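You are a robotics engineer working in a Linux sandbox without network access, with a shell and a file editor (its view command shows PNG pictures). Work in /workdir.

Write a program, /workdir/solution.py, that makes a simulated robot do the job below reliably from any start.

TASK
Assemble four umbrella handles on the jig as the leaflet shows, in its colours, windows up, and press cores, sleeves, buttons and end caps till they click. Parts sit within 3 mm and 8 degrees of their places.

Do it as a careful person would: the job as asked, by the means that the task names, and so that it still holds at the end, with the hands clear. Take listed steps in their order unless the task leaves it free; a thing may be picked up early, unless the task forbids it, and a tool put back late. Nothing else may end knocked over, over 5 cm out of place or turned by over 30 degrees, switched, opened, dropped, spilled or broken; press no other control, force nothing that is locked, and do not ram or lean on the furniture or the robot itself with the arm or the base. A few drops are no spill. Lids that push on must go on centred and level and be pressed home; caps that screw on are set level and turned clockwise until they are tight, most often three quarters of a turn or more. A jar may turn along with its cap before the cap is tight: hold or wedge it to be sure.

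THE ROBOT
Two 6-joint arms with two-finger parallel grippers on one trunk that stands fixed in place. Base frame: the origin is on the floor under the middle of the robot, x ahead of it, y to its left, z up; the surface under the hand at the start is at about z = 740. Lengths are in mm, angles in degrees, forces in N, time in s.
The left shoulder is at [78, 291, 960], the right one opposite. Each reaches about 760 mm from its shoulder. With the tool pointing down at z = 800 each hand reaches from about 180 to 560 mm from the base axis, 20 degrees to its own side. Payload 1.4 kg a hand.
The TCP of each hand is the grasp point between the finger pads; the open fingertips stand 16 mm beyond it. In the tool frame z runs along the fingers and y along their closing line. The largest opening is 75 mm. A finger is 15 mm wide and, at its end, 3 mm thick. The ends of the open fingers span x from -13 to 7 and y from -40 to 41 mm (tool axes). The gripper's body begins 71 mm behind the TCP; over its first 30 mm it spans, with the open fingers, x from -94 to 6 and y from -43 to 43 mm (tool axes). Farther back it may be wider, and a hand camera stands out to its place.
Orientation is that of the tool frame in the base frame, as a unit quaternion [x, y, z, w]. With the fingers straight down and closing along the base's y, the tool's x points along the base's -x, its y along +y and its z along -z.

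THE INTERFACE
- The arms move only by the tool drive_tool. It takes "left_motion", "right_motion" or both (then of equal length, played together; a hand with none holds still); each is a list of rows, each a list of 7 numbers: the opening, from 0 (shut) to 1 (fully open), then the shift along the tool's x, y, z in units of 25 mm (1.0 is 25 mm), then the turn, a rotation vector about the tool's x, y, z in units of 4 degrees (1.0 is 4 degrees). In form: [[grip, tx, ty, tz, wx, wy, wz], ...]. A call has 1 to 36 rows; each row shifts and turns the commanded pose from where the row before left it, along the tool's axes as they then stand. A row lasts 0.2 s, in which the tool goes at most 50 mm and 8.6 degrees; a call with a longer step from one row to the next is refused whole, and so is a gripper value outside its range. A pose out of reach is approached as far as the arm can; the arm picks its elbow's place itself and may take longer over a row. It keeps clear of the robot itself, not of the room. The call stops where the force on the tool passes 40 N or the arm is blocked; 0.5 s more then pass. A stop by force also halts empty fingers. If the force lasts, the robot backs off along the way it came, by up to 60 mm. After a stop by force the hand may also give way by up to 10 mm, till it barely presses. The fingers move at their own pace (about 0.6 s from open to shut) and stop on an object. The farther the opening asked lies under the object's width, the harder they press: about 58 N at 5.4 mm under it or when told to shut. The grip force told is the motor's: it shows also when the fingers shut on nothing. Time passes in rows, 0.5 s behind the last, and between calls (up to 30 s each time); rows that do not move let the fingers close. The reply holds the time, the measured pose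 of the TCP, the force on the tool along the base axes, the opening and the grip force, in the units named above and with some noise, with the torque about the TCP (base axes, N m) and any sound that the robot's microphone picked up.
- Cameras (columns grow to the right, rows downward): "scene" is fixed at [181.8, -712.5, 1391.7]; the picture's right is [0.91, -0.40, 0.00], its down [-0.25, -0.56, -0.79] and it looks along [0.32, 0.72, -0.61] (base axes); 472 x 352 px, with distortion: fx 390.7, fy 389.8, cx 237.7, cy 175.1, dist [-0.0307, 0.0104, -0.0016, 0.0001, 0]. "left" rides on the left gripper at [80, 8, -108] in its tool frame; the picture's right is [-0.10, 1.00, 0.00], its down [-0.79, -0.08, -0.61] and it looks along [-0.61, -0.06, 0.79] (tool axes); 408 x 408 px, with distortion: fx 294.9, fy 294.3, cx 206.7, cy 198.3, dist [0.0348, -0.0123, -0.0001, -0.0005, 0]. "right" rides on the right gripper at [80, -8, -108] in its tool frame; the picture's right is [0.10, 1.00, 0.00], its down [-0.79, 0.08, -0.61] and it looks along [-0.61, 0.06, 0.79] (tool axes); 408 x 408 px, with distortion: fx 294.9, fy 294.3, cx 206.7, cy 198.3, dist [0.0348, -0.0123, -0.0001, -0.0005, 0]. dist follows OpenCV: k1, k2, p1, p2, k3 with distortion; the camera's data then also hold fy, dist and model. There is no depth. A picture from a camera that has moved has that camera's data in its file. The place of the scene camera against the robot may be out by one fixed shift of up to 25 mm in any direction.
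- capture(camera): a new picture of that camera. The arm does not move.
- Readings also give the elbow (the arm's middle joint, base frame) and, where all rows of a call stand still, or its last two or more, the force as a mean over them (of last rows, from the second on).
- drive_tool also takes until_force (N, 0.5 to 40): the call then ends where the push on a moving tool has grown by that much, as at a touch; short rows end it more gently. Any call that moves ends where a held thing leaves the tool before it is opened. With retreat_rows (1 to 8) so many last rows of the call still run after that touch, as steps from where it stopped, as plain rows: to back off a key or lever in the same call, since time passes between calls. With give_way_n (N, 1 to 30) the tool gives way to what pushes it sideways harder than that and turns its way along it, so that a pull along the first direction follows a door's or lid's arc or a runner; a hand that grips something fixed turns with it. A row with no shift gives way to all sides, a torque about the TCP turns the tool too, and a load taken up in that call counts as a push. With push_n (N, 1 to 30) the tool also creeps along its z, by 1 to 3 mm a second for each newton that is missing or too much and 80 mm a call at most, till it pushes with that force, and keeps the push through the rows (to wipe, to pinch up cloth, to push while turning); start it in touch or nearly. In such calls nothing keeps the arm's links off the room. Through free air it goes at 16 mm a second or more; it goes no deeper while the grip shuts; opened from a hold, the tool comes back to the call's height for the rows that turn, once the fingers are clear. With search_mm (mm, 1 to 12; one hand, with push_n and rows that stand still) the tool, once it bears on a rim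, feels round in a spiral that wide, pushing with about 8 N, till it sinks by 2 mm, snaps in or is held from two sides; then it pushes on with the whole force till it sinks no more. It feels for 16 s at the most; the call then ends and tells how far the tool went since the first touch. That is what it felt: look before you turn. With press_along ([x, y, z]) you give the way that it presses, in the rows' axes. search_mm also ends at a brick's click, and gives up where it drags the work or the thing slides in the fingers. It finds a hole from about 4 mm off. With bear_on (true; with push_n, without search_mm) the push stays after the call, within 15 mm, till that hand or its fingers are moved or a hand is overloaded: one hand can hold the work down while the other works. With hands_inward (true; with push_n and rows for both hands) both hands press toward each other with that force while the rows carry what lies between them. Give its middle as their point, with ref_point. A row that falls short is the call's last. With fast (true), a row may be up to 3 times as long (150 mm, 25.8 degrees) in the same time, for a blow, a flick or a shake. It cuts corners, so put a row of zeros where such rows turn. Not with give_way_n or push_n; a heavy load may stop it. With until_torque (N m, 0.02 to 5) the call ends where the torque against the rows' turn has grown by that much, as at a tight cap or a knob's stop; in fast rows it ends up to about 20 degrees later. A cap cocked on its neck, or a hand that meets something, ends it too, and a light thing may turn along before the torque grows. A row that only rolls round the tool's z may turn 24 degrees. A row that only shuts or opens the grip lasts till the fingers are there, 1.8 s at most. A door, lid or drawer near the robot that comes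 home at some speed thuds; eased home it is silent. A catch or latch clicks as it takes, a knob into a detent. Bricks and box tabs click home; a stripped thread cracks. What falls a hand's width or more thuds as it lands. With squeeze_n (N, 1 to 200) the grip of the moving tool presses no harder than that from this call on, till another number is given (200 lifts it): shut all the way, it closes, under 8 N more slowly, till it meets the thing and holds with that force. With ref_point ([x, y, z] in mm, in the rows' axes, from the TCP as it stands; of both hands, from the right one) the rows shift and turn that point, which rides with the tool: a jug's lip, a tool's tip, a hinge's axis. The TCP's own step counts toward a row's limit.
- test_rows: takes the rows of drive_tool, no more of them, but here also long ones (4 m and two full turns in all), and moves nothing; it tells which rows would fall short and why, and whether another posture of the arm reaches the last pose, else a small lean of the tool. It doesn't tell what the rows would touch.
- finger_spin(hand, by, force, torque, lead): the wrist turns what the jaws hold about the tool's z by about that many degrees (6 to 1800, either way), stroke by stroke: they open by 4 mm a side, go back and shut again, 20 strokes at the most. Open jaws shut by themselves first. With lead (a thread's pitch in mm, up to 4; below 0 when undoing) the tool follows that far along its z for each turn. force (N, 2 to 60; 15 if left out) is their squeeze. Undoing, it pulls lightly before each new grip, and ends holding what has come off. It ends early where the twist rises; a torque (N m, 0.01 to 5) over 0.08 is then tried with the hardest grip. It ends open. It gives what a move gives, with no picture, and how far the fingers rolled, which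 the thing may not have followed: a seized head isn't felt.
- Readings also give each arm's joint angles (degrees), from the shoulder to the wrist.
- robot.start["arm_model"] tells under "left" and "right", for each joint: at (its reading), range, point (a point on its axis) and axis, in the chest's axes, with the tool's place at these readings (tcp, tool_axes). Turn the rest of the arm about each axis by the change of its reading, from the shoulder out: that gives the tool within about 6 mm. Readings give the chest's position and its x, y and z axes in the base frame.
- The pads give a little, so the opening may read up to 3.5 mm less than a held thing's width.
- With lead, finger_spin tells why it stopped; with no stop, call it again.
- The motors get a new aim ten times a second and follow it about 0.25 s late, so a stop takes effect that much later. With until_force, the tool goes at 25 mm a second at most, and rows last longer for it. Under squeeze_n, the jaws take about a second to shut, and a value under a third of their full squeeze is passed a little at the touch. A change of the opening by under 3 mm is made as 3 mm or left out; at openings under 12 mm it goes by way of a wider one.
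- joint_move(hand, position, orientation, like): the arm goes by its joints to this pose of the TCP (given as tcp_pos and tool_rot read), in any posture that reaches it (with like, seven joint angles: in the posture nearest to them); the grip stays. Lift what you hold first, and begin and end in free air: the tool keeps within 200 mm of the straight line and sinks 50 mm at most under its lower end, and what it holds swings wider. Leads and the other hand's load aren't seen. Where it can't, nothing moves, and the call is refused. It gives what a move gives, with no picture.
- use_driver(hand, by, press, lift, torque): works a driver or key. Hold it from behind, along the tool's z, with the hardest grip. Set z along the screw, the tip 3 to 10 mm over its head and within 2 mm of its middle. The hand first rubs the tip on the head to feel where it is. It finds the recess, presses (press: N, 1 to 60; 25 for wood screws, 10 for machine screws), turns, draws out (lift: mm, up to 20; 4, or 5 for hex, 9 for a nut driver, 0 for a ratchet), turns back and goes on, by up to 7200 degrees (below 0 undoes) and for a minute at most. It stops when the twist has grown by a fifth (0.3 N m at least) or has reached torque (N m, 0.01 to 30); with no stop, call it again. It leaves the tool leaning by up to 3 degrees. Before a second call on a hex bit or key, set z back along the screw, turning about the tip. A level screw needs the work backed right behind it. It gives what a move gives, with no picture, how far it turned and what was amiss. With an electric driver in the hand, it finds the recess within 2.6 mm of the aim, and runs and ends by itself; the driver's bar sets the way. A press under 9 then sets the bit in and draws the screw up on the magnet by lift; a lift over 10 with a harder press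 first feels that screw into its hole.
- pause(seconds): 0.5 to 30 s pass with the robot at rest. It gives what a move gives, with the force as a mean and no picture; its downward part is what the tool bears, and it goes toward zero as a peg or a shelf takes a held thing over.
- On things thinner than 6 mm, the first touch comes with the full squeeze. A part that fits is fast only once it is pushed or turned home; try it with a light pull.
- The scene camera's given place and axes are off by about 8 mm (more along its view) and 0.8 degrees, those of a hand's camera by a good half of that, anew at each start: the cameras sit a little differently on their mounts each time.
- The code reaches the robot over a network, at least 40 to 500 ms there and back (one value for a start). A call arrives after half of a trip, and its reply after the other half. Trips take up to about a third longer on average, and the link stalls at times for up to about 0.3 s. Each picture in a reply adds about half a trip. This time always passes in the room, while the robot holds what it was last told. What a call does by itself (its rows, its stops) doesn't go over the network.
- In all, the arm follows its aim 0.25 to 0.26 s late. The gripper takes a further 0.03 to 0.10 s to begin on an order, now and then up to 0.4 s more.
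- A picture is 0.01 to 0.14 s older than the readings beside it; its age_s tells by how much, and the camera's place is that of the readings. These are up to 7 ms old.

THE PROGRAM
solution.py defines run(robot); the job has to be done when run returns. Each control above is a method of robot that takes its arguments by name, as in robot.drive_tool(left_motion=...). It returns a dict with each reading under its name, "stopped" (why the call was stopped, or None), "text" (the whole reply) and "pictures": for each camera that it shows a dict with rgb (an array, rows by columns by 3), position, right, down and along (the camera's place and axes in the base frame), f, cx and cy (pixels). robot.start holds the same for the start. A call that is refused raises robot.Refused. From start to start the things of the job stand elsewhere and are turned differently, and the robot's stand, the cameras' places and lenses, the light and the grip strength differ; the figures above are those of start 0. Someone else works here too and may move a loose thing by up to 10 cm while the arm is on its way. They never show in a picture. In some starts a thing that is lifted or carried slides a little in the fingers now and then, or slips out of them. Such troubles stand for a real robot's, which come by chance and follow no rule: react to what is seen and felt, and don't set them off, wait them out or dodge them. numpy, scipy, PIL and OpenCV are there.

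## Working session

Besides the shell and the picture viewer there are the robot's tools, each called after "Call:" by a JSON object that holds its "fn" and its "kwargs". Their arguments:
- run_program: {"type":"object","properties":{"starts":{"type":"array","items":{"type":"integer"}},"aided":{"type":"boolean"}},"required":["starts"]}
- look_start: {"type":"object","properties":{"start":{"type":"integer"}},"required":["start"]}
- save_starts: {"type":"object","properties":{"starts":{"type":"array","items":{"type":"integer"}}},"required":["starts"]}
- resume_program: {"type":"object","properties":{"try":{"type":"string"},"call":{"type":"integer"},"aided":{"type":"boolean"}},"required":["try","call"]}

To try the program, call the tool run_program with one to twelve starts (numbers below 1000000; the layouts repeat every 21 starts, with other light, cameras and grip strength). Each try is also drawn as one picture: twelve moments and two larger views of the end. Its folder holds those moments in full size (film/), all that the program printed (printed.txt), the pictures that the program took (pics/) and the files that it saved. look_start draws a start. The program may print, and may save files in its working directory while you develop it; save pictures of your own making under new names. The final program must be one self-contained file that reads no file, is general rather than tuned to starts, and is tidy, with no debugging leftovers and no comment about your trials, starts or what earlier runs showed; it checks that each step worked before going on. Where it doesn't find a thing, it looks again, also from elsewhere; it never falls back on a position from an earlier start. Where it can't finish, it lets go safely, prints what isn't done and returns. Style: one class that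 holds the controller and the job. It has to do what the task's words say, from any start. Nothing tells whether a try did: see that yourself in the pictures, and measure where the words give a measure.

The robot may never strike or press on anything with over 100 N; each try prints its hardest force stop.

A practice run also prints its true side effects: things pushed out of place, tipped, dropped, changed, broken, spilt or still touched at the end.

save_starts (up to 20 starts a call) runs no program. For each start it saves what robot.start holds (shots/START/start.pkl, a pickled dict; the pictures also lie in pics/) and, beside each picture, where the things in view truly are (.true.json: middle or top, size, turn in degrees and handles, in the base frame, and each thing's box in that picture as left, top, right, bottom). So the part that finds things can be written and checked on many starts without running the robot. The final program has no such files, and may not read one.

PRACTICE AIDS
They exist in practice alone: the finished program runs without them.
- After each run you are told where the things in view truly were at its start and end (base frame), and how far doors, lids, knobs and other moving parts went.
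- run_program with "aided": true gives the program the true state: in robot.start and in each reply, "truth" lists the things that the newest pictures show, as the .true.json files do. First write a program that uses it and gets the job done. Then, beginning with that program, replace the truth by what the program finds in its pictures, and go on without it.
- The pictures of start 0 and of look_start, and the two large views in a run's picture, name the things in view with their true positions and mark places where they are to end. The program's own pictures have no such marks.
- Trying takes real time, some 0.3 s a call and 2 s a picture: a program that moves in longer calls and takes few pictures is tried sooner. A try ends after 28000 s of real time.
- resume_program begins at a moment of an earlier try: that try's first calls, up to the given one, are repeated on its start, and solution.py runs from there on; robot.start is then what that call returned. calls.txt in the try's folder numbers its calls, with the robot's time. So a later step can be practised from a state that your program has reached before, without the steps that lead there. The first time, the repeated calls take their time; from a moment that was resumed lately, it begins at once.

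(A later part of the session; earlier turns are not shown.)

```bash
cd /workdir && cat src/c_models.py src/g_plan.py
```

```text
# ---------------------------------------------------------------------------------- the things

TABLE, PEG_HEIGHT, PITCH = 740., 781.8, 80.
PEGS = PITCH * np.array([1.5, .5, -.5, -1.5])
SCREWS = np.array(list(product((-64, -12.82), (-149.54, 149.54), [-33.85])))
SLEEVES = ('black', 'blue', 'pink', 'teal')
BUTTONS = ('red', 'white', 'black', 'yellow')


def finger_shape(gap):
    """The fingers' edges, and the hand as it hides things from its camera, in the tool's frame."""
    edges, solids = [], [block(-94, 7, -48, 48, -100, -64), block(-94, 7, -gap / 2 - 33, gap / 2 + 33, -72, -63.5)]
    for side in (-1, 1):
        def corners(*points):
            return [(x, side * (gap / 2 + y), z) for x, y, z in points]
        edges.append(path(corners((5.85, 2.83, 15.7), (6.05, 7.45, -11.17), (6.2, 17.88, -36.47)), step=2))
        edges.append(line(*corners((5.8, .1, 15.76), (5.8, 1.7, 15.76)), step=.5))
        if gap > 40:
            edges.append(path(corners((4, 0, 15.9), (-5, 0, 15.9), (-17.24, .04, 2.5), (-28.97, .8, -10.6),
                                      (-43.2, 1.8, -26.2))))
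        for cuts in (((16, -5, 2.8), (-11, -29.5, 7.5)), ((-11, -29.5, 7.5), (-56, -78, 28), (-64, -94, 28))):
            solids.append(np.array(corners(*[(x, y, z) for z, back, thick in cuts for x in (back, 6) for y in (0, thick)])))
    return shape(edges, solids)


def jig_shape(half=159.49, thick=17.33, top=13.95, plate=-33.85, front=-74.15, lx=9.20, lh=5.77, lw=13.72, ih=3.54, iw=4.87,
              collar=8.94, cl=13.95, pin=4.88, pl=24.31, er=3.65, sr=4.28):
    edges = [line((x, -half, z), (x, half, z), step=7, weight=weight)
             for x, z, weight in ((0, top, .5), (thick, top, .5), (front, plate, .5), (0, plate, .2))]
    solids = [block(0, thick, -half, half, plate, top), block(front, thick, -half, half, plate - 8, plate)]
    for side in (-1, 1):
        y = side * half
        edges.append(path([(thick, y, top), (0, y, top), (0, y, plate), (front, y, plate)], step=4))
    edges += [arc(z, sr, y, x, count=10, weight=.5)[:, [2, 1, 0, 5, 4, 3, 6, 7]] for x, y, z in SCREWS]
    for y in PEGS:
        edges += [rectangle(lx - lh, lx + lh, y - lw, y + lw, top), rectangle(lx - ih, lx + ih, y - iw, y + iw, top),
                  flanks((-cl, y, 0), (0, y, 0), collar, step=3.3), flanks((-pl, y, 0), (-cl, y, 0), pin, step=3.3),
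                  arc(-cl, collar, y, count=14, weight=.5), arc(-pl, er, y, count=8, weight=.5)]
        solids += [drum(-cl, 0, collar, y), drum(-pl, -cl, pin, y)]
    return shape(edges, solids)


def core_shape(front=26.46, back=-1.96, radius=16.76, stem=5.68, tail=-26.46, flat=11.81, f0=2.45, f1=21.36, fw=12.64, s0=7.84, s1=16.07,
               sw=12.35, rim=16.37, brim=16.66):
    edges = [flanks((back, 0, 0), (front - 1, 0, 0), radius, step=2), flanks((tail, 0, 0), (back, 0, 0), stem, step=2),
             arc(front, rim), arc(back, brim), arc(tail, stem, start=-80, end=80, count=7, weight=.6)]
    slot = [rectangle(s0, s1, -sw, sw, flat, step=2, weight=.7), rectangle(f0, f1, -fw, fw, flat, step=2, weight=.4)]
    body = drum(f0, f1, radius)
    body[:, 2] = np.minimum(body[:, 2], flat)
    return marked(edges, slot, [body, drum(back, f0, radius), drum(f1, front, rim), drum(tail, back, stem)])


def sleeve_shape(front=42., back=-35.6, radius=18.85, rim=19.45, brim=19.15, boss=8.55, tail=-42., w0=17.25, w1=35.5, ww=6.8,
                 bulge=19.75):
    angle, sill = np.degrees(np.arcsin(ww / radius)), np.sqrt(radius ** 2 - ww ** 2)
    edges = [flanks((back + 2, 0, 0), (front - 1, 0, 0), bulge, step=3.5), arc(front, rim), arc(back, brim, weight=.6),
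             arc(tail, boss, count=20, weight=.6), flanks((tail, 0, 0), (back, 0, 0), boss, weight=.6)]
    window = [arc(x, radius, start=-.7 * angle, end=.7 * angle, count=8) for x in (w0, w1)]
    window += [line((w0 + 2, y, sill), (w1 - 2, y, sill), step=1.3) for y in (-ww, ww)]
    return marked(edges, window, [drum(back, front, brim), drum(tail, back, boss)])


def cap_shape(front=6.5, back=-5.8, radius=20., rim=19.8, brim=19.):
    edges = [flanks((back + 1, 0, 0), (front, 0, 0), radius, step=1.5), arc(front, rim, count=48), arc(back, brim, count=48)]
    return shape(edges, [np.vstack([drum(front, front, rim), drum(back, back, brim)])])


def rounded_square(half, low, high, lower, upper):
    """Corners (y, z) of a square whose lower and upper corners are rounded."""
    corners = []
    for y, z, radius, start in ((half, high, upper, 0), (half, low, lower, 90), (-half, low, lower, 180), (-half, high, upper, 270)):
        centre = np.array([y, z]) - radius * np.sign([y, z])
        corners += [centre + radius * np.array([np.sin(a), np.cos(a)]) for a in np.radians(start + np.arange(4) * 30)]
    return np.array(corners + corners[:1])


def catch_shape(thick=3.27, half=11.3, low=-12.86, high=11.8, lower=8.38, upper=5.94, ih=7.56, il=-9.58, iu=8.72, ir=4.92, hx=8.63, hy=6.32,
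                top=11.34, under=9.97, rib=12.7):
    outer, inner = rounded_square(half, low, high, lower, upper), rounded_square(ih, il, iu, ir, 2)
    edges = [path([(x, y, z) for y, z in ring[:-1]], step=2.2, weight=weight)
             for x in (-thick, thick) for ring, weight in ((outer, 1), (inner, .6))]
    edges += [line((-hx, y, rib), (hx, y, rib), step=1.8) for y in (-hy, hy)] + [rectangle(-hx, hx, -hy, hy, under, step=1.8, weight=.7)]
    edges += [line((x, 1.8 - hy, top), (x, hy - 1.8, top), step=1.3, weight=.7) for x in (-hx, hx)]
    solids = [np.array([(x, y, z) for x in (-thick, thick) for y, z in (*outer[i:i + 3], *inner[i:i + 3])]) for i in range(0, 16, 2)]
    return shape(edges, solids + [block(-hx, hx, -hy, hy, under, top)])


def button_shape(hx=8.16, hy=5.58, hz=4.15, radius=1.4):
    inner = np.array([hx, hy, hz]) - radius
    corners = block(*np.c_[-inner, inner].ravel())
    edges = [flanks(a, b, radius, step=1.3) for a, b in product(corners, corners) if (a < b).sum() == (a != b).sum() == 1]
    box = inner + .8 * radius
    return shape(edges, [block(*np.c_[-box, box].ravel())])


def tray_shape():
    """The holder with two rails; its frame is in the middle of its plate's top."""
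    edges = [rectangle(-42.2, 42.2, -121.5, 121.5, 0, step=8), block_edges(13.5, 37.7, -113.5, 113.5, 0, 7.8, step=8)]
    edges += [line((x, -113.5, z), (x, 113.5, z), step=8)
              for x, z in ((-29.4, 0), (-29.4, 12.5), (-24.3, 12.5), (-16.4, 12.5), (-11.6, 12.5), (-11.6, 0))]
    return shape(edges, [block(-42.2, 42.2, -121.5, 121.5, -10, 0), block(13.5, 37.7, -113.5, 113.5, 0, 7.8),
                         block(-29.4, -11.6, -113.5, 113.5, 0, 12.5)])


def hand_points(gap):
    """Points on the hand's skin, in the tool's frame: fingers, body, wrist and camera; one set for each gap."""
    return SKIN[:, :3] + np.multiply.outer(gap / 2, SKIN[:, 3:] * (0, 1, 0))


SKIN = np.array(
    [(x, side * y, z, side)
     for z, back, thick in ((16, -5, 2.8), (12, -9, 3.5), (7, -13.5, 4.4), (1, -18.5, 5.4), (-7, -26, 6.8), (-16, -34, 9.5),
                            (-26, -43, 13.7), (-38, -57, 18.5), (-54, -78, 23))
     for x in np.linspace(back, 6.2, 3 if z > 10 else 5) for side in (-1, 1) for y in (0, thick)]
    + list(product((-94, -69, -44, -19, 7), (-46, -23, 0, 23, 46), (-68,), (0,)))
    + list(product((-94, -44, 7), (-46, 46), (-101,), (0,))) + list(product((-80, -8), (-32, 0, 32), (-135, -175), (0,)))
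    + [(x, y, z, 0) for x, z in ((62, -86), (96, -112), (112, -136), (35, -112)) for y in (-32, -11, 11, 32)], float)
LEANS = np.array([turn('z', yaw) @ turn('y', -pitch) @ turn('x', side) @ DOWN
                  for yaw in range(-120, 121, 10) for pitch in range(-18, 49, 6) for side in range(-36, 37, 9)])
PAD = shift(3.55, 0, -7)                                            # the tool's place from where its pads meet a round part


def headroom(poses):
    """How far the camera, the gripper's body and the fingertips at tool poses stay above the height that they need."""
    corners = np.array([(100, 0, -116, 1), (-94, 0, -68, 1), (-78, 0, -54, 1), (-5, 0, 16, 1), (6, 0, 16, 1)])
    return (poses[..., 2, :] @ corners.T - (5, 5, 4, -.5, -.5)).min(-1)


def grasp_set(rows, symmetries):
    """Grasps from rows of the tool's pose on the part, the part's width there and a cost."""
    poses, widths, costs = map(np.array, zip(*rows))
    return Record(poses=poses, widths=widths, costs=costs, symmetries=symmetries)


def round_grasps(station, width, best_pitch, most_pitch):
    """Grasps across a round part; the last entry of a row tells whether it can go on the jig so."""
    for lean, pitch, flip in product(range(-180, 180, 10), range(-24, 61, 6), (0, 180)):
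        pose = shift(station) @ turn('x', lean) @ turn('z', flip) @ turn('y', -pitch) @ DOWN @ PAD
        yield pose, width, ((pitch - best_pitch) / 18) ** 2, abs(lean) <= 30 and pitch <= most_pitch and not flip


def pinch(rotation, point):
    """The tool's pose that puts the middle of the fingertips' lower edge at a point, and no corner below it."""
    slope = np.clip(-rotation[2, 0] / .35, -1, 1)
    position = point - apply(rotation, (.5 + 2.5 * slope, 0, 15 - 1.5 * abs(slope)))
    position[2] = point[2] - apply(rotation, [(-5, 0, 16), (6, 0, 16)])[:, 2].min()
    return shift(*position) @ rotation


def tips_on(tool, point):
    """The pose of a tool, turned as it is, that puts the lowest edge of its fingertips on a point."""
    return frame(tool[:3, :3], point) @ shift(np.clip(100 * tool[2, 0], -5, 5) - .5, 0, -16)


def small_grasps(level, sides):
    """Grasps of a catch or button: across y from above for the jig, and across any of the sides to move it."""
    for pitch in range(0, 36, 5):
        yield pinch(turn('y', -pitch) @ DOWN, np.array([0, 0, level])), sides[0][1], ((pitch - 12) / 15) ** 2, True
    for (base, width), angle, flip, bite, aside in product(sides, range(-180, 180, 6), (0, 180), (6, 3.5, 1), (0, -3, 3)):
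        pose = base @ turn('z', flip) @ turn('y', -angle) @ DOWN @ shift(aside - .5, 0, bite - 16)
        yield pose, width, (6 - bite) ** 2 / 25 + aside ** 2 / 8, False


def rough_grasps(model, turns):
    """Grasps of a small part with the tool turned so against it, square or not, for tight places."""
    x, y, z = np.moveaxis(apply(inv(turns), np.vstack(model.solids + [model.edges[::3, :3]])), -1, 0)
    for bite, aside in product((6, 4, 2, 0, -3, -6), (0, -3, 3, -6, 6, -9)):
        def between(margin):
            return (z < bite + margin) & (x - aside < 5.5 + margin) & (x - aside > -5.5 - margin - .9 * (bite - z))
        low, high = (side * np.where(between(3), side * y, -20).max(1) for side in (-1, 1))
        share, span = between(-1.5).mean(1), sum(np.where(between(-1.5), side * y, -20).max(1) for side in (-1, 1))
        for row in np.flatnonzero((share > .2) & (span > .75 * (high - low))):
            cost = 5 + 6 * max(0, .55 - share[row]) + aside ** 2 / 20
            yield turns[row] @ shift(aside - .5, (low[row] + high[row]) / 2, bite - 16), high[row] - low[row], cost


def grounded(model, rotation):
    """The pose of a shape that is turned so and stands on z = 0."""
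    return shift(z=-apply(rotation, np.vstack(model.solids))[:, 2].min()) @ rotation


def underside(thing):
    return apply(thing.pose, np.vstack(thing.kind.shape.solids))[:, 2].min()


def in_handle(thing):
    """Whether a thing is a catch or button that sits in a handle, and not on the table or a holder."""
    return not thing.kind.round and thing.pose[2, 3] > PEG_HEIGHT + 4


def settled(thing):
    """The pose in which a catch or button comes to rest that was let go at a tilt."""
    kind, pose = thing.kind, thing.pose
    up = max(((rest @ symmetry)[2] for rest in kind.rests for symmetry in kind.grasps.symmetries), key=lambda up: up[:3] @ pose[2, :3])
    return frame(pose[:3, :3] @ cv2.Rodrigues(np.cross(up[:3], pose[2, :3]))[0], (*pose[:2, 3], max(underside(thing), TABLE) + up[3]))


def fallen(pose):
    """Where to look for a part that has dropped from a pose."""
    return shift(z=TABLE + 10 - pose[2, 3]) @ pose


def kind(name, model, grasps, seat, symmetries, rests, tilts=(), leaning=(), patch=None, **facts):
    """A kind of part.

    It goes to its seat (from the peg's root) along `way`, nose first.  It is clear of its mate
    `clear` before the seat, meets it at `entry`, is surely in it at `inside` and is let go at `short`.
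    It lies turned by one of `rests`, or `leaning` on a rail; let go at one of `tilts`, it rights itself.
    """
    rows = list(grasps)
    rests, leaning, tilts = ([grounded(model, rotation) for rotation in turns]
                             for turns in ([np.eye(4), *rests], leaning, [np.eye(4), *tilts]))
    return Record(name=name, shape=model, seat=np.array(seat), grasps=grasp_set([row[:3] for row in rows], symmetries),
                  fitting=grasp_set([row[:3] for row in rows if row[3]], symmetries),
                  rests=rests, leaning=leaning, tilts=tilts,
                  patch=patch or model.solids, middle=patch[0].mean(0) if patch else np.zeros(3), **facts)


def part_kinds():
    """The kinds of parts in the leaflet's order."""
    same, half = np.eye(4), turn('z', 180)
    pushed = dict(way=np.array([1., 0, 0]), round=True, short=0., contrast=(1., 1.), play=(1.2, 1.2), rests=[],
                  tolerance=(2, .5, .5, 2, 1.5, 1.5))
    dropped = dict(way=np.array([0., 0, -1]), round=False, aside=(0, 0), lift=0.)
    catch_sides = [(same, 22.5), (shift(z=10) @ turn('z', 90), 17.2)]
    button_sides = [(same, 11.2), (turn('z', 90), 16.3), (turn('x', 90), 8.4)]
    kinds = [
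        kind('core', core_shape(), round_grasps(9, 33.2, 25, 42), (-41.8, 0, 0), nose=26.5, clear=20, entry=9, inside=5.8, aside=(0, .3), lift=0.,
             colours=['black'] * 4, area=(700, 2200), symmetries=[same], **pushed),
        kind('catch', catch_shape(), small_grasps(-1., catch_sides), (-29.85, 0, 4.2), nose=13, clear=32, entry=21.3, inside=18.1, short=10.5,
             play=(.75, 2), tolerance=(.4, .9, 1.5, 3, 2, 1.5), contrast=(.7, 2.5), colours=['beige'] * 4, area=(90, 750),
             symmetries=[same, half], rests=[turn('y', 77), turn('x', 90)],
             tilts=[turn(axis, side * angle) for axis, angle in (('x', 15), ('y', 6)) for side in (-1, 1)], **dropped),
        kind('sleeve', sleeve_shape(), round_grasps(-4, 39.3, 14, 42), (-55.6, 0, 0), nose=42, clear=62, entry=30.2, inside=27, aside=(0, .8),
             lift=2.2, colours=SLEEVES, area=(1300, 4300), symmetries=[same], **pushed),
        kind('button', button_shape(), small_grasps(.3, button_sides), (-29.5, 0, 21), nose=4.2, clear=16, entry=4., inside=2.6, short=0.,
             play=(1, 1), tolerance=(.5, .5, 1.2, 3, 3, 1.5), contrast=(.6, 3), colours=BUTTONS, area=(55, 400),
             symmetries=[same, half, turn('x', 180), turn('y', 180)], rests=[turn('x', 90), turn('y', 90)],
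             leaning=[turn('x', 40), turn('y', 25), turn('y', 50)],
             tilts=[turn(axis, side * 22) for axis in 'xy' for side in (-1, 1)], **dropped),
        kind('cap', cap_shape(), round_grasps(-.5, 40, 30, 54), (-97.8, 0, 0), nose=6.5, clear=20, entry=6.5, inside=4.6, aside=(0, -.6), lift=0.,
             colours=['white'] * 4, area=(130, 800), symmetries=[turn('x', roll) for roll in range(-30, 31, 10)],
             patch=[np.vstack([arc(x, 20, start=-52, end=52, count=7)[:, :3] for x in (-4, 6)])], **pushed)]
    return {entry.name: entry for entry in kinds}



    # ------------------------------------------------------------------------------ choosing grasps

    def seat(self, kind, slot, back=0.):
        return self.jig @ shift(y=PEGS[slot]) @ shift(*(kind.seat - back * kind.way))

    def raised(self, hand, poses, *heights):
        """Tool poses on the way up from poses: between the fingers, away from the jig's wall, and leaning as the reach asks."""
        x, y, z = np.moveaxis(apply(inv(self.jig) @ shift(-8), poses[..., :3, 3]), -1, 0)
        side, closing, back = np.sign(x) * ((np.abs(x) < 55) & (np.abs(y) < 180) & (z < -5)), poses[..., :3, 1], -poses[..., :3, 2]
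        ways = np.multiply.outer(side, (.2, 0, 0)) + (0, 0, 1)
        ways -= closing * (closing * ways).sum(-1, keepdims=True)
        hinges = np.cross(unit((poses - base_of(hand))[..., :3, 3] * (1, 1, 0)), (0, 0, 1))

        def lifted(height, lean):
            result = poses.copy()
            result[..., :3, :3] = Rotation.from_rotvec(hinges * lean * height / 800).as_matrix() @ poses[..., :3, :3]
            result[..., :3, 3] += height * ways / np.maximum(ways[..., 2:], .4)
            return result

        rooms = np.array([self.angles(hand, lifted(55, lean))[1] for lean in range(4)])
        straight = (rooms.max(0) < -1) | (side * back[..., 0] > .2)
        ways, leans = np.where(straight[..., None], back, ways), np.argmax(np.minimum(rooms, 8), 0) * ~straight
        return [lifted(height, leans[..., None]) for height in heights]

    def crowding(self, hand, poses, openings, scene):
        """The cost of how near to other things the hand comes at poses and on its way down to them."""
        skins, worst = hand_points(np.broadcast_to(openings, len(poses))), np.full(len(poses), 9.)
        for stage in self.raised(hand, poses, 0, 11, 24, 37, 50):
            free = worst >= -2
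            if free.any():
                points = skins[free] @ np.swapaxes(stage[free, :3, :3], 1, 2) + stage[free, None, :3, 3]
                gaps = distance(points, scene) - np.minimum(.05 * (16 - SKIN[:, 2]), 5)
                worst[free] = np.minimum(worst[free], gaps.min(1))
        return np.where(worst < -2, np.inf, .3 * np.maximum(0, 3.5 - worst) ** 2 + 6 * np.maximum(0, -worst))

    def awkwardness(self, hand, poses):
        """The cost of tool poses for an arm: near its limits, the trunk or the room's wall, or leaning sideways."""
        low = headroom(poses) < TABLE
        costs, possible = np.full(low.shape, np.inf), ~low & (poses[..., 2, 2] < -.4) & (np.abs(poses[..., 2, 1]) < .62)
        poses = poses[possible]
        backed = [self.angles(hand, pose)[1] for pose in (poses, shift(z=45) @ poses, poses @ shift(z=-50))]
        room = np.minimum(backed[0], np.maximum(backed[1] + 4, backed[2] + 2))
        camera, body = poses @ (80, 0, -108, 1), poses @ (-38, 0, -53, 1)
        gaps = [norm(np.maximum(centre[:, [0, 2]] - TRUNK_EDGE, 0), axis=1) - radius for centre, radius in ((camera, 29), (body, 77))]
        wrist = (poses @ (-44, 0, -240, 1))[:, :2]
        forearm = wrist + 135 * unit(wrist - base_of(hand)[:2, 3])
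        gaps += [self.jig[1, 3] + TABLE_SIDE + 8 - y for y in (forearm[:, 1], camera[:, 1] + 45, body[:, 1] + 75)]
        gap = np.min(gaps + [norm(camera[:, :2] - base_of(hand)[:2, 3], axis=1) - 100], axis=0)
        cost = (np.maximum(14 - room, 0) / 8) ** 2 + (np.maximum(30 - gap, 0) / 10) ** 2 + (poses[:, 2, 1] / .33) ** 2
        costs[possible] = np.where((room < 1) | (gap < 8), np.inf, cost)
        return costs

    def distrust(self, poses):
        """The cost of tool poses that are like those of grasps which came to nothing."""
        return sum(8 * np.exp(-(((poses - failure)[:, :3] / (.4, .4, .4, 15)) ** 2).sum((1, 2))) for failure in self.failures)

    def blindness(self, hand, poses, place):
        """The cost of tool poses from which the jig's wall hides a place."""
        wall = self.work.planes[:1] @ inv(self.jig) @ shift(*place)
        return 2 * hidden((poses @ self.arms[hand].camera)[:, :3, 3] - place, wall, 0)

    def weakness(self, hand, kind, poses):
        """The cost of tool poses in which the wrist could hardly press a part home."""
        axes = self.axes(kind)
        return np.array([max(0, 31 - self.strongest(hand, joints, axes, .3) @ axes[0]) / 2 for joints in self.angles(hand, poses)[0]])

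    def plan(self, thing, grasps, targets, extra=0.):
        """The cheapest of some grasps that takes a thing to one of the target poses, or None."""
        scene, best, limit = self.surroundings(thing), None, 60.
        for hand, symmetry in product(HANDS, grasps.symmetries[:thing.sides]):
            start = thing.pose @ symmetry
            poses = start @ grasps.poses
            costs = grasps.costs + self.awkwardness(hand, poses) + self.distrust(poses) + self.blindness(hand, poses, start[:3, 3])
            if grasps is self.kinds['cap'].fitting:
                costs += self.weakness(hand, thing.kind, targets[0] @ grasps.poses)
            for batch in np.array_split(np.argsort(costs), len(costs) // 200 + 1):
                batch = batch[costs[batch] + np.min(extra) < limit]
                if not len(batch):
                    break
                crowding = np.array([self.crowding(hand, poses[batch], grasps.widths[batch] + play, scene) + (14 - play) / 5
                                     for play in (14, 8)])
                for cost, narrow, number in sorted(zip(costs[batch] + crowding.min(0), crowding.argmin(0), batch)):
                    if cost + np.min(extra) >= limit:
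                        break
                    ends, width = targets @ grasps.poses[number], grasps.widths[number]
                    totals = cost + self.awkwardness(hand, ends) + extra
                    rows = np.argsort(totals)[:3]
                    if totals[rows[0]] < limit:
                        total = (totals[rows] + self.crowding(hand, shift(z=4) @ ends[rows], width + 8, scene)).min()
                        if total < limit:
                            limit, best = total - .1, Record(cost=total, hand=hand, symmetry=symmetry, start=start, width=width,
                                                             grasp=grasps.poses[number], opening=width + 14 - 6 * narrow)
        return best

    def in_the_way(self, place, margin=0.):
        """Whether a place is where the handles will be, or behind them."""
        x, y, _ = apply(inv(self.jig), place)
        return -122 - margin < x < 140 and abs(y) < 160 + margin

    def shortlist(self, thing, places, rest, grasps, goals, extra):
        """The best poses for a part that lies so at one of some places, with the cost of taking it on to a goal."""
        poses = np.array([shift(*place[:2], TABLE) @ turn('z', yaw) @ rest for place in places for yaw in range(-180, 180, 15)])
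        onward, luck = np.full(len(poses), 30.), self.chance.uniform(0, 2, len(poses))
        for hand in HANDS:
            costs, tools, widths = np.full(len(poses), 30.), poses.copy(), np.zeros(len(poses))
            for symmetry in grasps.symmetries[:thing.sides or 4]:
                holds = rest @ symmetry @ grasps.poses
                usable = np.flatnonzero((holds[:, 2, 2] < -.62) & (np.abs(holds[:, 2, 1]) < .4) & (headroom(holds) > 1.5))
                ends = (self.awkwardness(hand, goals[:, None] @ grasps.poses[usable]) + extra[:, None]).min(0)
                for cost, number in sorted(zip(grasps.costs[usable] + ends, usable))[:6]:
                    if cost < costs.min() + 3:
                        starts = poses @ symmetry @ grasps.poses[number]
                        totals = cost + self.awkwardness(hand, starts)
                        better = totals < costs
                        costs[better], tools[better], widths[better] = totals[better], starts[better], grasps.widths[number]
            best = np.argsort(costs + luck)[:200]
            crowding = self.crowding(hand, tools[best], widths[best] + 14, self.surroundings(thing))
            onward[best] = np.minimum(onward[best], costs[best] + np.clip(crowding - crowding.min(initial=6), 0, 8))
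        best = np.argsort(onward + luck)[:150]
        return poses[best], onward[best]

    def stopovers(self, thing, slot):
        """Poses on the bare table for a thing, and the cost of going on from each: upright ones, then ones as it lies now.

        A round part that has rolled is turned back by steps, and a button that lies upside down is put on its side first.
        """
        kind, scene = thing.kind, self.surroundings(thing)
        room = 3 * cv2.distanceTransform(np.pad(self.bare, 1), cv2.DIST_L2, 3)[1:-1, 1:-1]
        need = 26 + .45 * np.sqrt(kind.area[1])
        ring = need * np.vstack([arc(0, radius, count=12)[:, [1, 2, 0]] for radius in (.3, .65, 1)])
        places = [place for place in CELLS[:150:9, ::9][room[:150:9, ::9] > .7 * need]
                  if place[1] < self.jig[1, 3] + TABLE_SIDE - 170 and not self.in_the_way(place, need - 15)
                  and distance(place + ring, scene).min() > 4]
        if not places:
            raise RuntimeError('there is no room on the table')
        poses, onward = self.shortlist(thing, places, kind.rests[0], kind.fitting, self.seat(kind, slot, kind.short)[None], np.zeros(1))
        targets = np.vstack([poses @ inv(kind.rests[0]) @ tilt for tilt in kind.tilts])
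        extra = np.concatenate([onward] + [onward + 3] * (len(kind.tilts) - 1))
        rest = grounded(kind.shape, frame(thing.pose[:3, :3]))
        upright = max((rest @ symmetry)[2, 2] for symmetry in kind.grasps.symmetries[:thing.sides])
        if kind.round and upright < .8:
            roll = np.degrees(np.arctan2(rest[2, 1], rest[2, 2]))
            return (poses @ turn('x', roll - 38 * np.sign(roll)), onward), None
        if kind.round or upright > .95:
            return (targets, extra), (poses @ turn('x', 180 * (rest[2, 2] < 0)), onward)
        if upright < -.9:
            side, tipped = (grounded(kind.shape, turn('x', angle)) for angle in (90, 110))
            targets, extra = self.shortlist(thing, places, side, kind.grasps, targets[::5], extra[::5])
            targets = targets @ inv(side) @ tipped
        poses, onward = self.shortlist(thing, places, rest, kind.grasps, targets[::5], extra[::5])
        return (np.vstack([targets, poses]), np.r_[extra, onward + 5]), (poses, onward + 5)

    def plan_stopover(self, thing, slot):
        """The best way to put a thing down elsewhere: a plan or None, with its targets and their costs."""
        square, rough = self.stopovers(thing, slot)
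        options = [(self.plan(thing, thing.kind.grasps, *square), *square)]
        if not thing.kind.round and not (options[0][0] and options[0][0].cost < rough[1].min() + 9):
            turns = frame(thing.pose[:3, :3].T) @ LEANS @ twist(np.r_[0, 0, 0, self.chance.uniform(-3, 3, 3)])
            grasps = grasp_set(rough_grasps(thing.kind.shape, turns), [np.eye(4)])
            options.append((self.plan(thing, grasps, *rough), *rough))
        return min(options, key=lambda option: option[0].cost if option[0] else np.inf)
```

```bash
cd /workdir && sed -n 1,160p src/h_handle.py; sed -n 207,400p src/h_handle.py
```

```text
    # ------------------------------------------------------------------------------ taking and putting down

    def blockers(self, view, skip=None):
        """The planes of the held part and of the loose things near the camera, in its frame."""
        arm, planes = self.arms[view.hand], [np.zeros((0, 20, 4))]
        for thing in self.loose():
            pose = inv(arm.camera) @ arm.grip if thing is arm.held else inv(view.pose) @ thing.pose
            if thing is not skip and norm(pose[:3, 3]) < 260:
                planes.append(thing.kind.shape.planes @ inv(pose))
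        return np.vstack(planes)

    def glance(self, hand):
        """A new picture, placed by the jig if that is in it."""
        view = self.look(hand)
        self.sight_jig(view, self.blockers(view))
        return view

    def locate(self, thing, view):
        """Corrects a thing's pose by a view, unless it is hidden or half sunk in a handle; tells whether the view agrees with it."""
        guess, doubt = inv(view.pose) @ thing.pose, thing.doubt + spread(.7, .3)
        blockers = self.surroundings(thing).planes @ shift(z=2.5) @ view.pose
        seen, unhidden = (len(visible(view, guess, thing.kind.shape, planes)[0]) for planes in (blockers, None))
        if seen < max(12, .55 * unhidden) or in_handle(thing):
            return True
        reach = min(30, 2.5 * np.sqrt(np.trace(doubt[:3, :3])) * view.lens['f'] / guess[2, 3])
        result = measure(sharpen(view, *thing.kind.contrast), thing.kind, thing.pose, doubt, blockers=blockers, reach=reach)
        if result.quality > .25:
            thing.pose, thing.doubt = result.place, result.doubt
        return result.quality > .25

    def feel_floor(self, thing, view):
        """Lowers the open fingers till they stand beside a flat part, which tells its height better than a picture."""
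        self.move(view.hand, [shift(z=-13) @ self.tool(view.hand)], FEELING)
        rise = self.lowest(view.hand, self.tool(view.hand)) + thing.kind.rests[0][2, 3] - thing.pose[2, 3]
        sight = (thing.pose - view.pose)[:3, 3]
        if -5.5 < rise < 4:
            thing.pose = shift(*sight * rise / sight[2]) @ thing.pose
        return rise

    def note_grip(self, hand, thing, grasp):
        """Works out how a part sits in the fingers that have just shut on it and squared it."""
        arm = self.arms[hand]
        grip = inv(self.tool(hand)) @ thing.pose
        if thing.kind.round:
            axis = grip[:3, 0]
            correction = np.cross(axis, unit(axis * (1, 0, 1)))
            turns = np.diag([.7, 1., .7]) ** 2
        else:
            correction = np.cross(grip[:3, :3] @ grasp[:3, 1], (0, 1, 0))
            turns = np.diag([.8, 1.5, .8]) ** 2
        grip[:3, :3] = cv2.Rodrigues(correction)[0] @ grip[:3, :3]
        grip[1, 3] = inv(grasp)[1, 3]
        doubt, back = spread([1.2, .35, 1.2], 0), adjoint(frame(grip[:3, :3].T))
        doubt[3:, 3:] = turns
        arm.held, arm.grip, arm.grip_quality = thing, grip, .8
        arm.first_grip, arm.grip_doubt = grip, back @ doubt @ back.T

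    def check_grip(self, view):
        """Corrects where the held part sits in the fingers."""
        arm = self.arms[view.hand]
        if arm.gap < 4:
            raise RuntimeError('the %s has slipped out of the fingers' % arm.held.kind.name)
        kind, guess = arm.held.kind, inv(arm.camera) @ arm.first_grip
        sharp = sharpen(view, *kind.contrast)
        result = fit(sharp, kind.shape, guess, arm.grip_doubt, widths=(2.5, 2, 1.4, 1, 1), start=inv(arm.camera) @ arm.grip)
        if result.quality < .8 * arm.grip_quality:
            result = self.check_slide(arm, sharp, result)
        arm.grip, arm.grip_quality = arm.camera @ result.pose, (arm.grip_quality + result.quality) / 2
        if kind.name in ('core', 'sleeve') and arm.grip[2, 0] < .63:
            self.check_roll(arm, sharp)

    @staticmethod
    def check_slide(arm, view, result):
        """The fit of a held part as slid in the fingers, if that is clearly better than a given one.

        Neither the distance nor the tilt of a small part shows in a picture, so it is only shifted across the line of sight.
        """
        kind, guess, back = arm.held.kind, inv(arm.camera) @ arm.first_grip, adjoint(frame(arm.grip[:3, :3].T))
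        across = np.r_[np.cross(unit((arm.grip - arm.camera)[:3, 3]), (0, 3.5, 0)), 0, 0, 0]
        slack = spread([3.5, .7, 3.5], [2, 7, 2]) if kind.round else spread([.5, .1, .5], 1) + np.outer(across, across)
        slid = max((fit(view, kind.shape, guess, back @ slack @ back.T + arm.grip_doubt / 4, reach=16, widths=(4, 3, 2, 1.4, 1, 1),
                        start=guess @ turn('y', tilt)) for tilt in ((0, -8, 8) if kind.name in ('core', 'sleeve') else (0,))),
                   key=lambda option: option.support)
        before, after = (coloured(view, option.pose, kind.patch, arm.held.colour) for option in (result, slid))
        boxes = [np.sort(project(view.lens, apply(option.pose, np.vstack(kind.shape.solids))), axis=0)[[0, -1]] for option in (result, slid)]
        better = slid.quality > result.quality + .12 and slid.support > result.support and after > before - .02
        if not better or np.abs(boxes[1] - boxes[0]).max() < 2:
            return result
        arm.first_grip, arm.grip_doubt = arm.camera @ slid.pose, arm.grip_doubt + spread(.5, .5) * kind.round
        return slid

    @staticmethod
    def check_roll(arm, view):
        """Corrects the roll of a held core or sleeve if its slot or window clearly shows elsewhere than it should."""
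        rolls = np.arange(-54, 55, 3)
        scores = mark_scores(view, arm.held.kind.shape, inv(arm.camera) @ arm.grip, rolls)
        best = np.argmax(np.where(np.abs(rolls) < 10, 1.3 * scores + 4, scores))
        if scores[best] > 1.3 * scores[rolls == 0].max(initial=0) + 4:
            roll = turn('x', rolls[best])
            arm.grip, arm.first_grip, arm.held.pose = arm.grip @ roll, arm.first_grip @ roll, arm.held.pose @ roll

    def pick(self, thing, plan, exact):
        """Takes a part; for an exact grasp the fingers have to find it as wide as it should be."""
        hand, arm, back = plan.hand, self.arms[plan.hand], adjoint(inv(plan.symmetry))
        thing.pose, thing.doubt = plan.start, back @ thing.doubt @ back.T
        self.failures.append(plan.start @ plan.grasp)
        self.make_room(hand)
        (near, above), wide = self.raised(hand, plan.start @ plan.grasp, 22, 55), min(75, plan.width + 30)
        arm.opening = wide if self.crowding(hand, near[None], wide, self.surroundings(thing))[0] < .5 else plan.opening
        self.travel(hand, above)
        for height, opening, pace in ((26, arm.opening, .4), (4, plan.opening, .2)):
            if not self.locate(thing, self.glance(hand)):
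                raise RuntimeError('the %s is not where it was seen' % thing.kind.name)
            arm.opening = opening
            self.move(hand, self.raised(hand, thing.pose @ plan.grasp, height), pace)
        view = self.glance(hand)
        self.locate(thing, view)
        if exact and thing.kind.name == 'button':
            self.feel_floor(thing, view)
        hover = np.clip(underside(thing) + 3 - self.lowest(hand, thing.pose @ plan.grasp), 0, 4)
        if self.settle(hand, *self.raised(hand, thing.pose @ plan.grasp, hover), (1.2, 1, .8, 2.5, 2.5, 2.5)) > 7:
            raise RuntimeError('the fingers do not get round the ' + thing.kind.name)
        if hover > .7:
            self.move(hand, self.raised(hand, self.tool(hand), -hover), FEELING)
        gap = self.set_fingers(hand, 0)
        if gap < 4 or exact and not -3.5 < gap - plan.width < 1.2:
            self.set_fingers(hand, plan.opening)
            raise RuntimeError('the fingers missed the ' + thing.kind.name)
        self.note_grip(hand, thing, plan.grasp)
        self.move(hand, [shift(z=7) @ self.tool(hand), *self.raised(hand, self.tool(hand), 35)], .3)
        self.check_grip(self.look(hand))
        self.failures.pop()

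    def let_go(self, hand):
        """Opens the fingers a little and lifts them off the part."""
        arm = self.arms[hand]
        thing, arm.held = arm.held, None
        thing.pose = self.tool(hand) @ arm.grip
        self.drive({hand: [(self.neutral(hand), 1.)]})
        self.set_fingers(hand, arm.gap + 9)
        arm.opening += 8 * thing.kind.round
        self.move(hand, self.raised(hand, self.tool(hand), 30), .3)

    def put_down(self, hand, targets, extra):
        """Puts the held part down at the best of some poses, or else where it came from."""
        arm = self.arms[hand]
        scene, poses = self.surroundings(arm.held), np.vstack([targets, [arm.held.pose]]) @ inv(arm.grip)
        costs = np.r_[self.awkwardness(hand, poses[:-1]) + extra, 50]
        best = np.argsort(costs)[:15]
        goal = poses[best[np.argmin(costs[best] + np.minimum(self.crowding(hand, shift(z=1) @ poses[best], arm.gap + 9, scene), 15))]]
        self.travel(hand, shift(z=20) @ goal)
        self.move(hand, [shift(z=6) @ goal], .2)
        self.settle(hand, shift(z=5) @ goal, (3, 3, 3, 3, 3, 4), tries=2)
        self.move(hand, [shift(z=-4) @ goal], FEELING)
        thing = arm.held
        self.let_go(hand)
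        if not thing.kind.round:
            thing.pose = settled(thing)

    def slide(self, hand, slot, goal):
        """Moves the tool slowly toward a pose; gives how far before its seat the held part then is."""
        self.move(hand, [goal], FEELING)
        return self.offset(hand, slot)[0]

    def tap(self, hand, slot):
        """Moves the held part straight on till a little beyond where it meets its mate."""
        kind = self.arms[hand].held.kind
        length = self.offset(hand, slot)[0] - kind.entry + 5
        return self.slide(hand, slot, shift(*self.axes(kind)[0] * length) @ self.tool(hand))

    def note_touch(self, hand, excess):
        """The held part touched so much sooner than expected, most likely because it is farther from the camera than it looks."""
        arm = self.arms[hand]
        sight, way = unit((arm.grip - arm.camera)[:3, 3]), self.axes(arm.held.kind)[0] @ self.tool(hand)[:3, :3]
        doubt = np.outer(sight, sight) + .27 * np.eye(3)
        arm.first_grip = arm.grip = shift(*np.clip(excess, -3, 3) * doubt @ way / (way @ doubt @ way + .09)) @ arm.grip
        arm.grip_doubt = spread(.15, .7)

    def enter(self, hand, slot, belief):
        """Feels the held part into its mate, each time where that is likeliest after the misses so far."""
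        arm = self.arms[hand]
        kind = arm.held.kind

        def passes(aside):
            return 1 / (1 + (norm((ASIDES - aside[..., None, :]) / kind.play, axis=-1) / .9) ** 6)

        nose, rim, drift = shift(*kind.way * kind.nose), kind.entry, np.array([.6 * (kind.name == 'catch'), 0])
        for attempt in range(12):
            aside = ASIDES[np.argmax(passes(ASIDES) @ belief)]
            self.move(hand, [self.aim(hand, slot, rim + 3, aside - drift)], .15)
            for _ in range(1 + (attempt == 0)):
                self.sight(hand)
                goal = self.aim(hand, slot, rim + 2, aside - drift)
                self.settle(hand, goal @ arm.grip @ nose, kind.tolerance, arm.grip @ nose, 4)
            if norm(self.offset(hand, slot)[1] - aside) > 10:
                break
            left = self.tap(hand, slot)
            touched = self.offset(hand, slot)[1]
            if kind.round:
                rim = np.clip(left, rim, kind.entry + 2.5)
            inside = max(kind.inside, rim - (1.9 if kind.name == 'button' else 3.2))
            if left > inside or kind.name == 'button':
                self.nudge(hand, self.axes(kind), 2.2, 1.3)
            if kind.round and inside < self.offset(hand, slot)[0] < rim - .8:
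                self.nudge(hand, self.axes(kind), 4.5, 3)
            depth, place = self.offset(hand, slot)
            if depth < inside and (kind.round or norm(place) < 4.5):
                return aside
            drift = np.clip(drift + .35 * (touched - aside), -3, 3)
            belief *= np.prod(1 - .5 * passes(np.array([touched, place])), axis=0)
            if kind.name == 'button':
                rim = np.clip(depth, rim, kind.entry + 2)
            if kind.name == 'catch' and attempt == 0:
                self.note_touch(hand, .8 * (left - kind.entry))
        raise RuntimeError('the %s does not go in' % kind.name)

    def advance(self, hand, slot, aside):
        """Slides the held part on as far as it goes, a sleeve riding high over the catch; tells whether it is at its seat."""
        kind, left, stalls = self.arms[hand].held.kind, self.offset(hand, slot)[0], 0
        while left > kind.short + 2.5 and stalls < (5 if left > kind.short + 4 else 1):
            place = aside + np.array([.8 * (0, 0, 1, -1, 0)[stalls], kind.lift * (1 + .6 * stalls) * (left > 4)])
            before, left = left, self.slide(hand, slot, self.aim(hand, slot, max(left - 8, kind.short - 2), place))
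            if left > max(before - 2, kind.short + 2.5):
                self.nudge(hand, self.axes(kind), 2.5 + .5 * stalls, 1.5 + 1.5 * stalls)
                left = self.offset(hand, slot)[0]
            if left > max(before - 1.5, kind.short + 2.5):
                stalls += 1
                if kind.lift and left > 4:
                    left = min(left, self.slide(hand, slot, self.aim(hand, slot, left + 3, place + (0, 1))))
        return left < kind.short + 6

    def press_harder(self, hand):
        """Takes a core or sleeve on its mate anew, with the fingers leaning more along it to spare the wrist, and presses again."""
        arm = self.arms[hand]
        kind, pose = arm.held.kind, self.tool(hand) @ arm.grip
        lean = np.degrees(np.arcsin(self.tool(hand)[:3, 2] @ pose[:3, 0]))
        pitches = np.arange(lean + 6, 57, 3)
        if kind.name == 'cap' or not len(pitches):
            return False
        pivot = self.tool(hand) @ inv(PAD)
        tools = np.array([pivot @ turn('y', lean - pitch) @ PAD for pitch in pitches])
        costs = self.awkwardness(hand, tools) + self.crowding(hand, tools, arm.gap + 12, self.surroundings(arm.held)) - pitches / 5
        if np.isinf(costs.min()):
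            return False
        self.set_fingers(hand, arm.gap + 12)
        self.move(hand, [tools[np.argmin(costs)]], .2)
        self.settle(hand, tools[np.argmin(costs)], (1.5, 1, 1.5, 3, 3, 3), tries=3)
        self.set_fingers(hand, 0)
        arm.first_grip = arm.grip = inv(self.tool(hand)) @ pose
        arm.grip_quality = 0.
        return self.press(hand, self.axes(kind))

    def mount(self, hand, slot):
        """Puts the held part in its place and sees that it is home."""
        thing = self.arms[hand].held
        kind, thing.clicks = thing.kind, self.clicks
        if np.isinf(self.awkwardness(hand, self.aim(hand, slot, kind.short)[None])[0]):
            raise RuntimeError('the %s sits askew in the fingers' % kind.name)
        self.travel(hand, shift(z=12) @ self.aim(hand, slot, kind.clear))
        self.sight(hand)
        if kind.round:
            self.move(hand, [self.aim(hand, slot, kind.clear)], .3)
        self.move(hand, [self.aim(hand, slot, kind.entry + 9, (-12 * (kind.name == 'button'), 0))], .25)
        self.sight(hand)
        belief = (1 + ((ASIDES - kind.aside) ** 2).sum(1) / 2) ** -2.5
        if kind.name == 'button':
            self.move(hand, [self.aim(hand, slot, kind.entry + 3, (-12, 0))], .2)
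            self.note_touch(hand, self.tap(hand, slot) - kind.entry)
            self.slide(hand, slot, shift(z=4) @ self.tool(hand))
        for _ in range(3):
            aside = self.enter(hand, slot, belief)
            if kind.name == 'button' or self.advance(hand, slot, aside):
                if not kind.round:
                    self.let_go(hand)
                    self.secure(hand, thing, slot)
                    return
                if self.clicks > thing.clicks or self.press(hand, self.axes(kind)) or self.press_harder(hand):
                    self.note_fitted(thing, slot)
                    self.let_go(hand)
                    return
        raise RuntimeError('the %s does not go home' % kind.name)

    def secure(self, hand, thing, slot):
        """Sees a catch or button home that was let go at its seat; tells whether it was there."""
        return (self.check_catch if thing.kind.name == 'catch' else self.press_button)(hand, thing, slot)

    def revisit(self, thing, slot):
        """Comes back to a catch or button that was last known at its seat; if it isn't there, it has fallen."""
        grasps = thing.kind.fitting
        poses = self.seat(thing.kind, slot, thing.kind.short) @ grasps.poses
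        _, hand, number = min((cost, hand, number) for hand in HANDS for number, cost in enumerate(self.awkwardness(hand, poses) + grasps.costs))
        self.make_room(hand)
        self.arms[hand].opening = 40.
        self.travel(hand, shift(z=30) @ poses[number])
        if not self.secure(hand, thing, slot):
            thing.pose = fallen(thing.pose)

    def poke(self, hand, place):
        """Shuts the fingers and sets their tips on a place from above; gives how far above it they come to rest."""
        self.set_fingers(hand, 0)
        pose = tips_on(self.tool(hand), place)
        self.move(hand, [shift(z=5) @ pose], .25)
        self.settle(hand, shift(z=4) @ pose, (1.5, 1, 2, 4, 4, 6), tries=3)
        self.move(hand, [shift(z=-7 - (self.tool(hand) - pose)[2, 3]) @ self.tool(hand)], FEELING)
        return (self.tool(hand) - pose)[2, 3]

    def press_button(self, hand, thing, slot):
        """Presses a button in its window with the fingertips till it clicks; tells whether they found it there.

        One that won't click is taken out.  Its faces look alike, so only this shows that it lies upside down.
        """
        for across in (2, 3):
            if self.clicks == thing.clicks:
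                self.glance(hand)
                there = self.poke(hand, apply(self.seat(thing.kind, slot), (0, 0, 5.5))) > -3.5
                if there:
                    self.nudge(hand, self.axes(thing.kind), 4, across)
                    self.press(hand, self.axes(thing.kind))
                self.move(hand, self.raised(hand, self.tool(hand), 30), .3)
                self.set_fingers(hand, 40)
                if not there:
                    return False
        if self.clicks > thing.clicks:
            self.note_fitted(thing, slot)
        else:
            thing.pose, thing.doubt, thing.sides = self.seat(thing.kind, slot) @ turn('x', 180), spread(1.5, 3), 2
            self.shift_aside(thing, slot)
        return True

    def check_catch(self, hand, thing, slot):
        """Looks whether a catch is in its slot; taps it down if it stands too high, and takes it out if that doesn't help."""
        for _ in range(3):
            view, seat = self.look(hand), self.seat(thing.kind, slot)
            self.sight_jig(view, thing.kind.shape.planes @ inv(inv(view.pose) @ seat))
            sharp, core = sharpen(view, *thing.kind.contrast), self.work.planes @ inv(inv(view.pose) @ self.jig)
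            result = max((fit(sharp, thing.kind.shape, inv(view.pose) @ self.seat(thing.kind, slot, height), spread([.5, .7, 1.5], 2), core)
                          for height in (0, 3, 6, 9, 12)), key=lambda result: result.quality)
            if coloured(view, result.pose, thing.kind.patch[-1:], 'beige') < .25:
                return False
            thing.pose, thing.doubt = view.pose @ result.pose, spread(1.5, 3)
            height = (inv(seat) @ thing.pose)[2, 3]
            if height < 2.5:
                self.note_fitted(thing, slot)
                return True
            self.poke(hand, apply(seat, (0, 0, height + 12)))
            for above, pace in ((10, FEELING), (42, .3)):
                self.move(hand, [tips_on(self.tool(hand), apply(seat, (0, 0, above)))], pace)
            self.set_fingers(hand, 40)
        return self.shift_aside(thing, slot)

    def note_fitted(self, thing, slot):
        thing.slot, model = slot, plain(thing.kind.shape.solids) if thing.kind.name == 'catch' else thing.kind.shape
        self.work = combine([(np.eye(4), self.work), (shift(y=PEGS[slot]) @ shift(*thing.kind.seat), model)])
```

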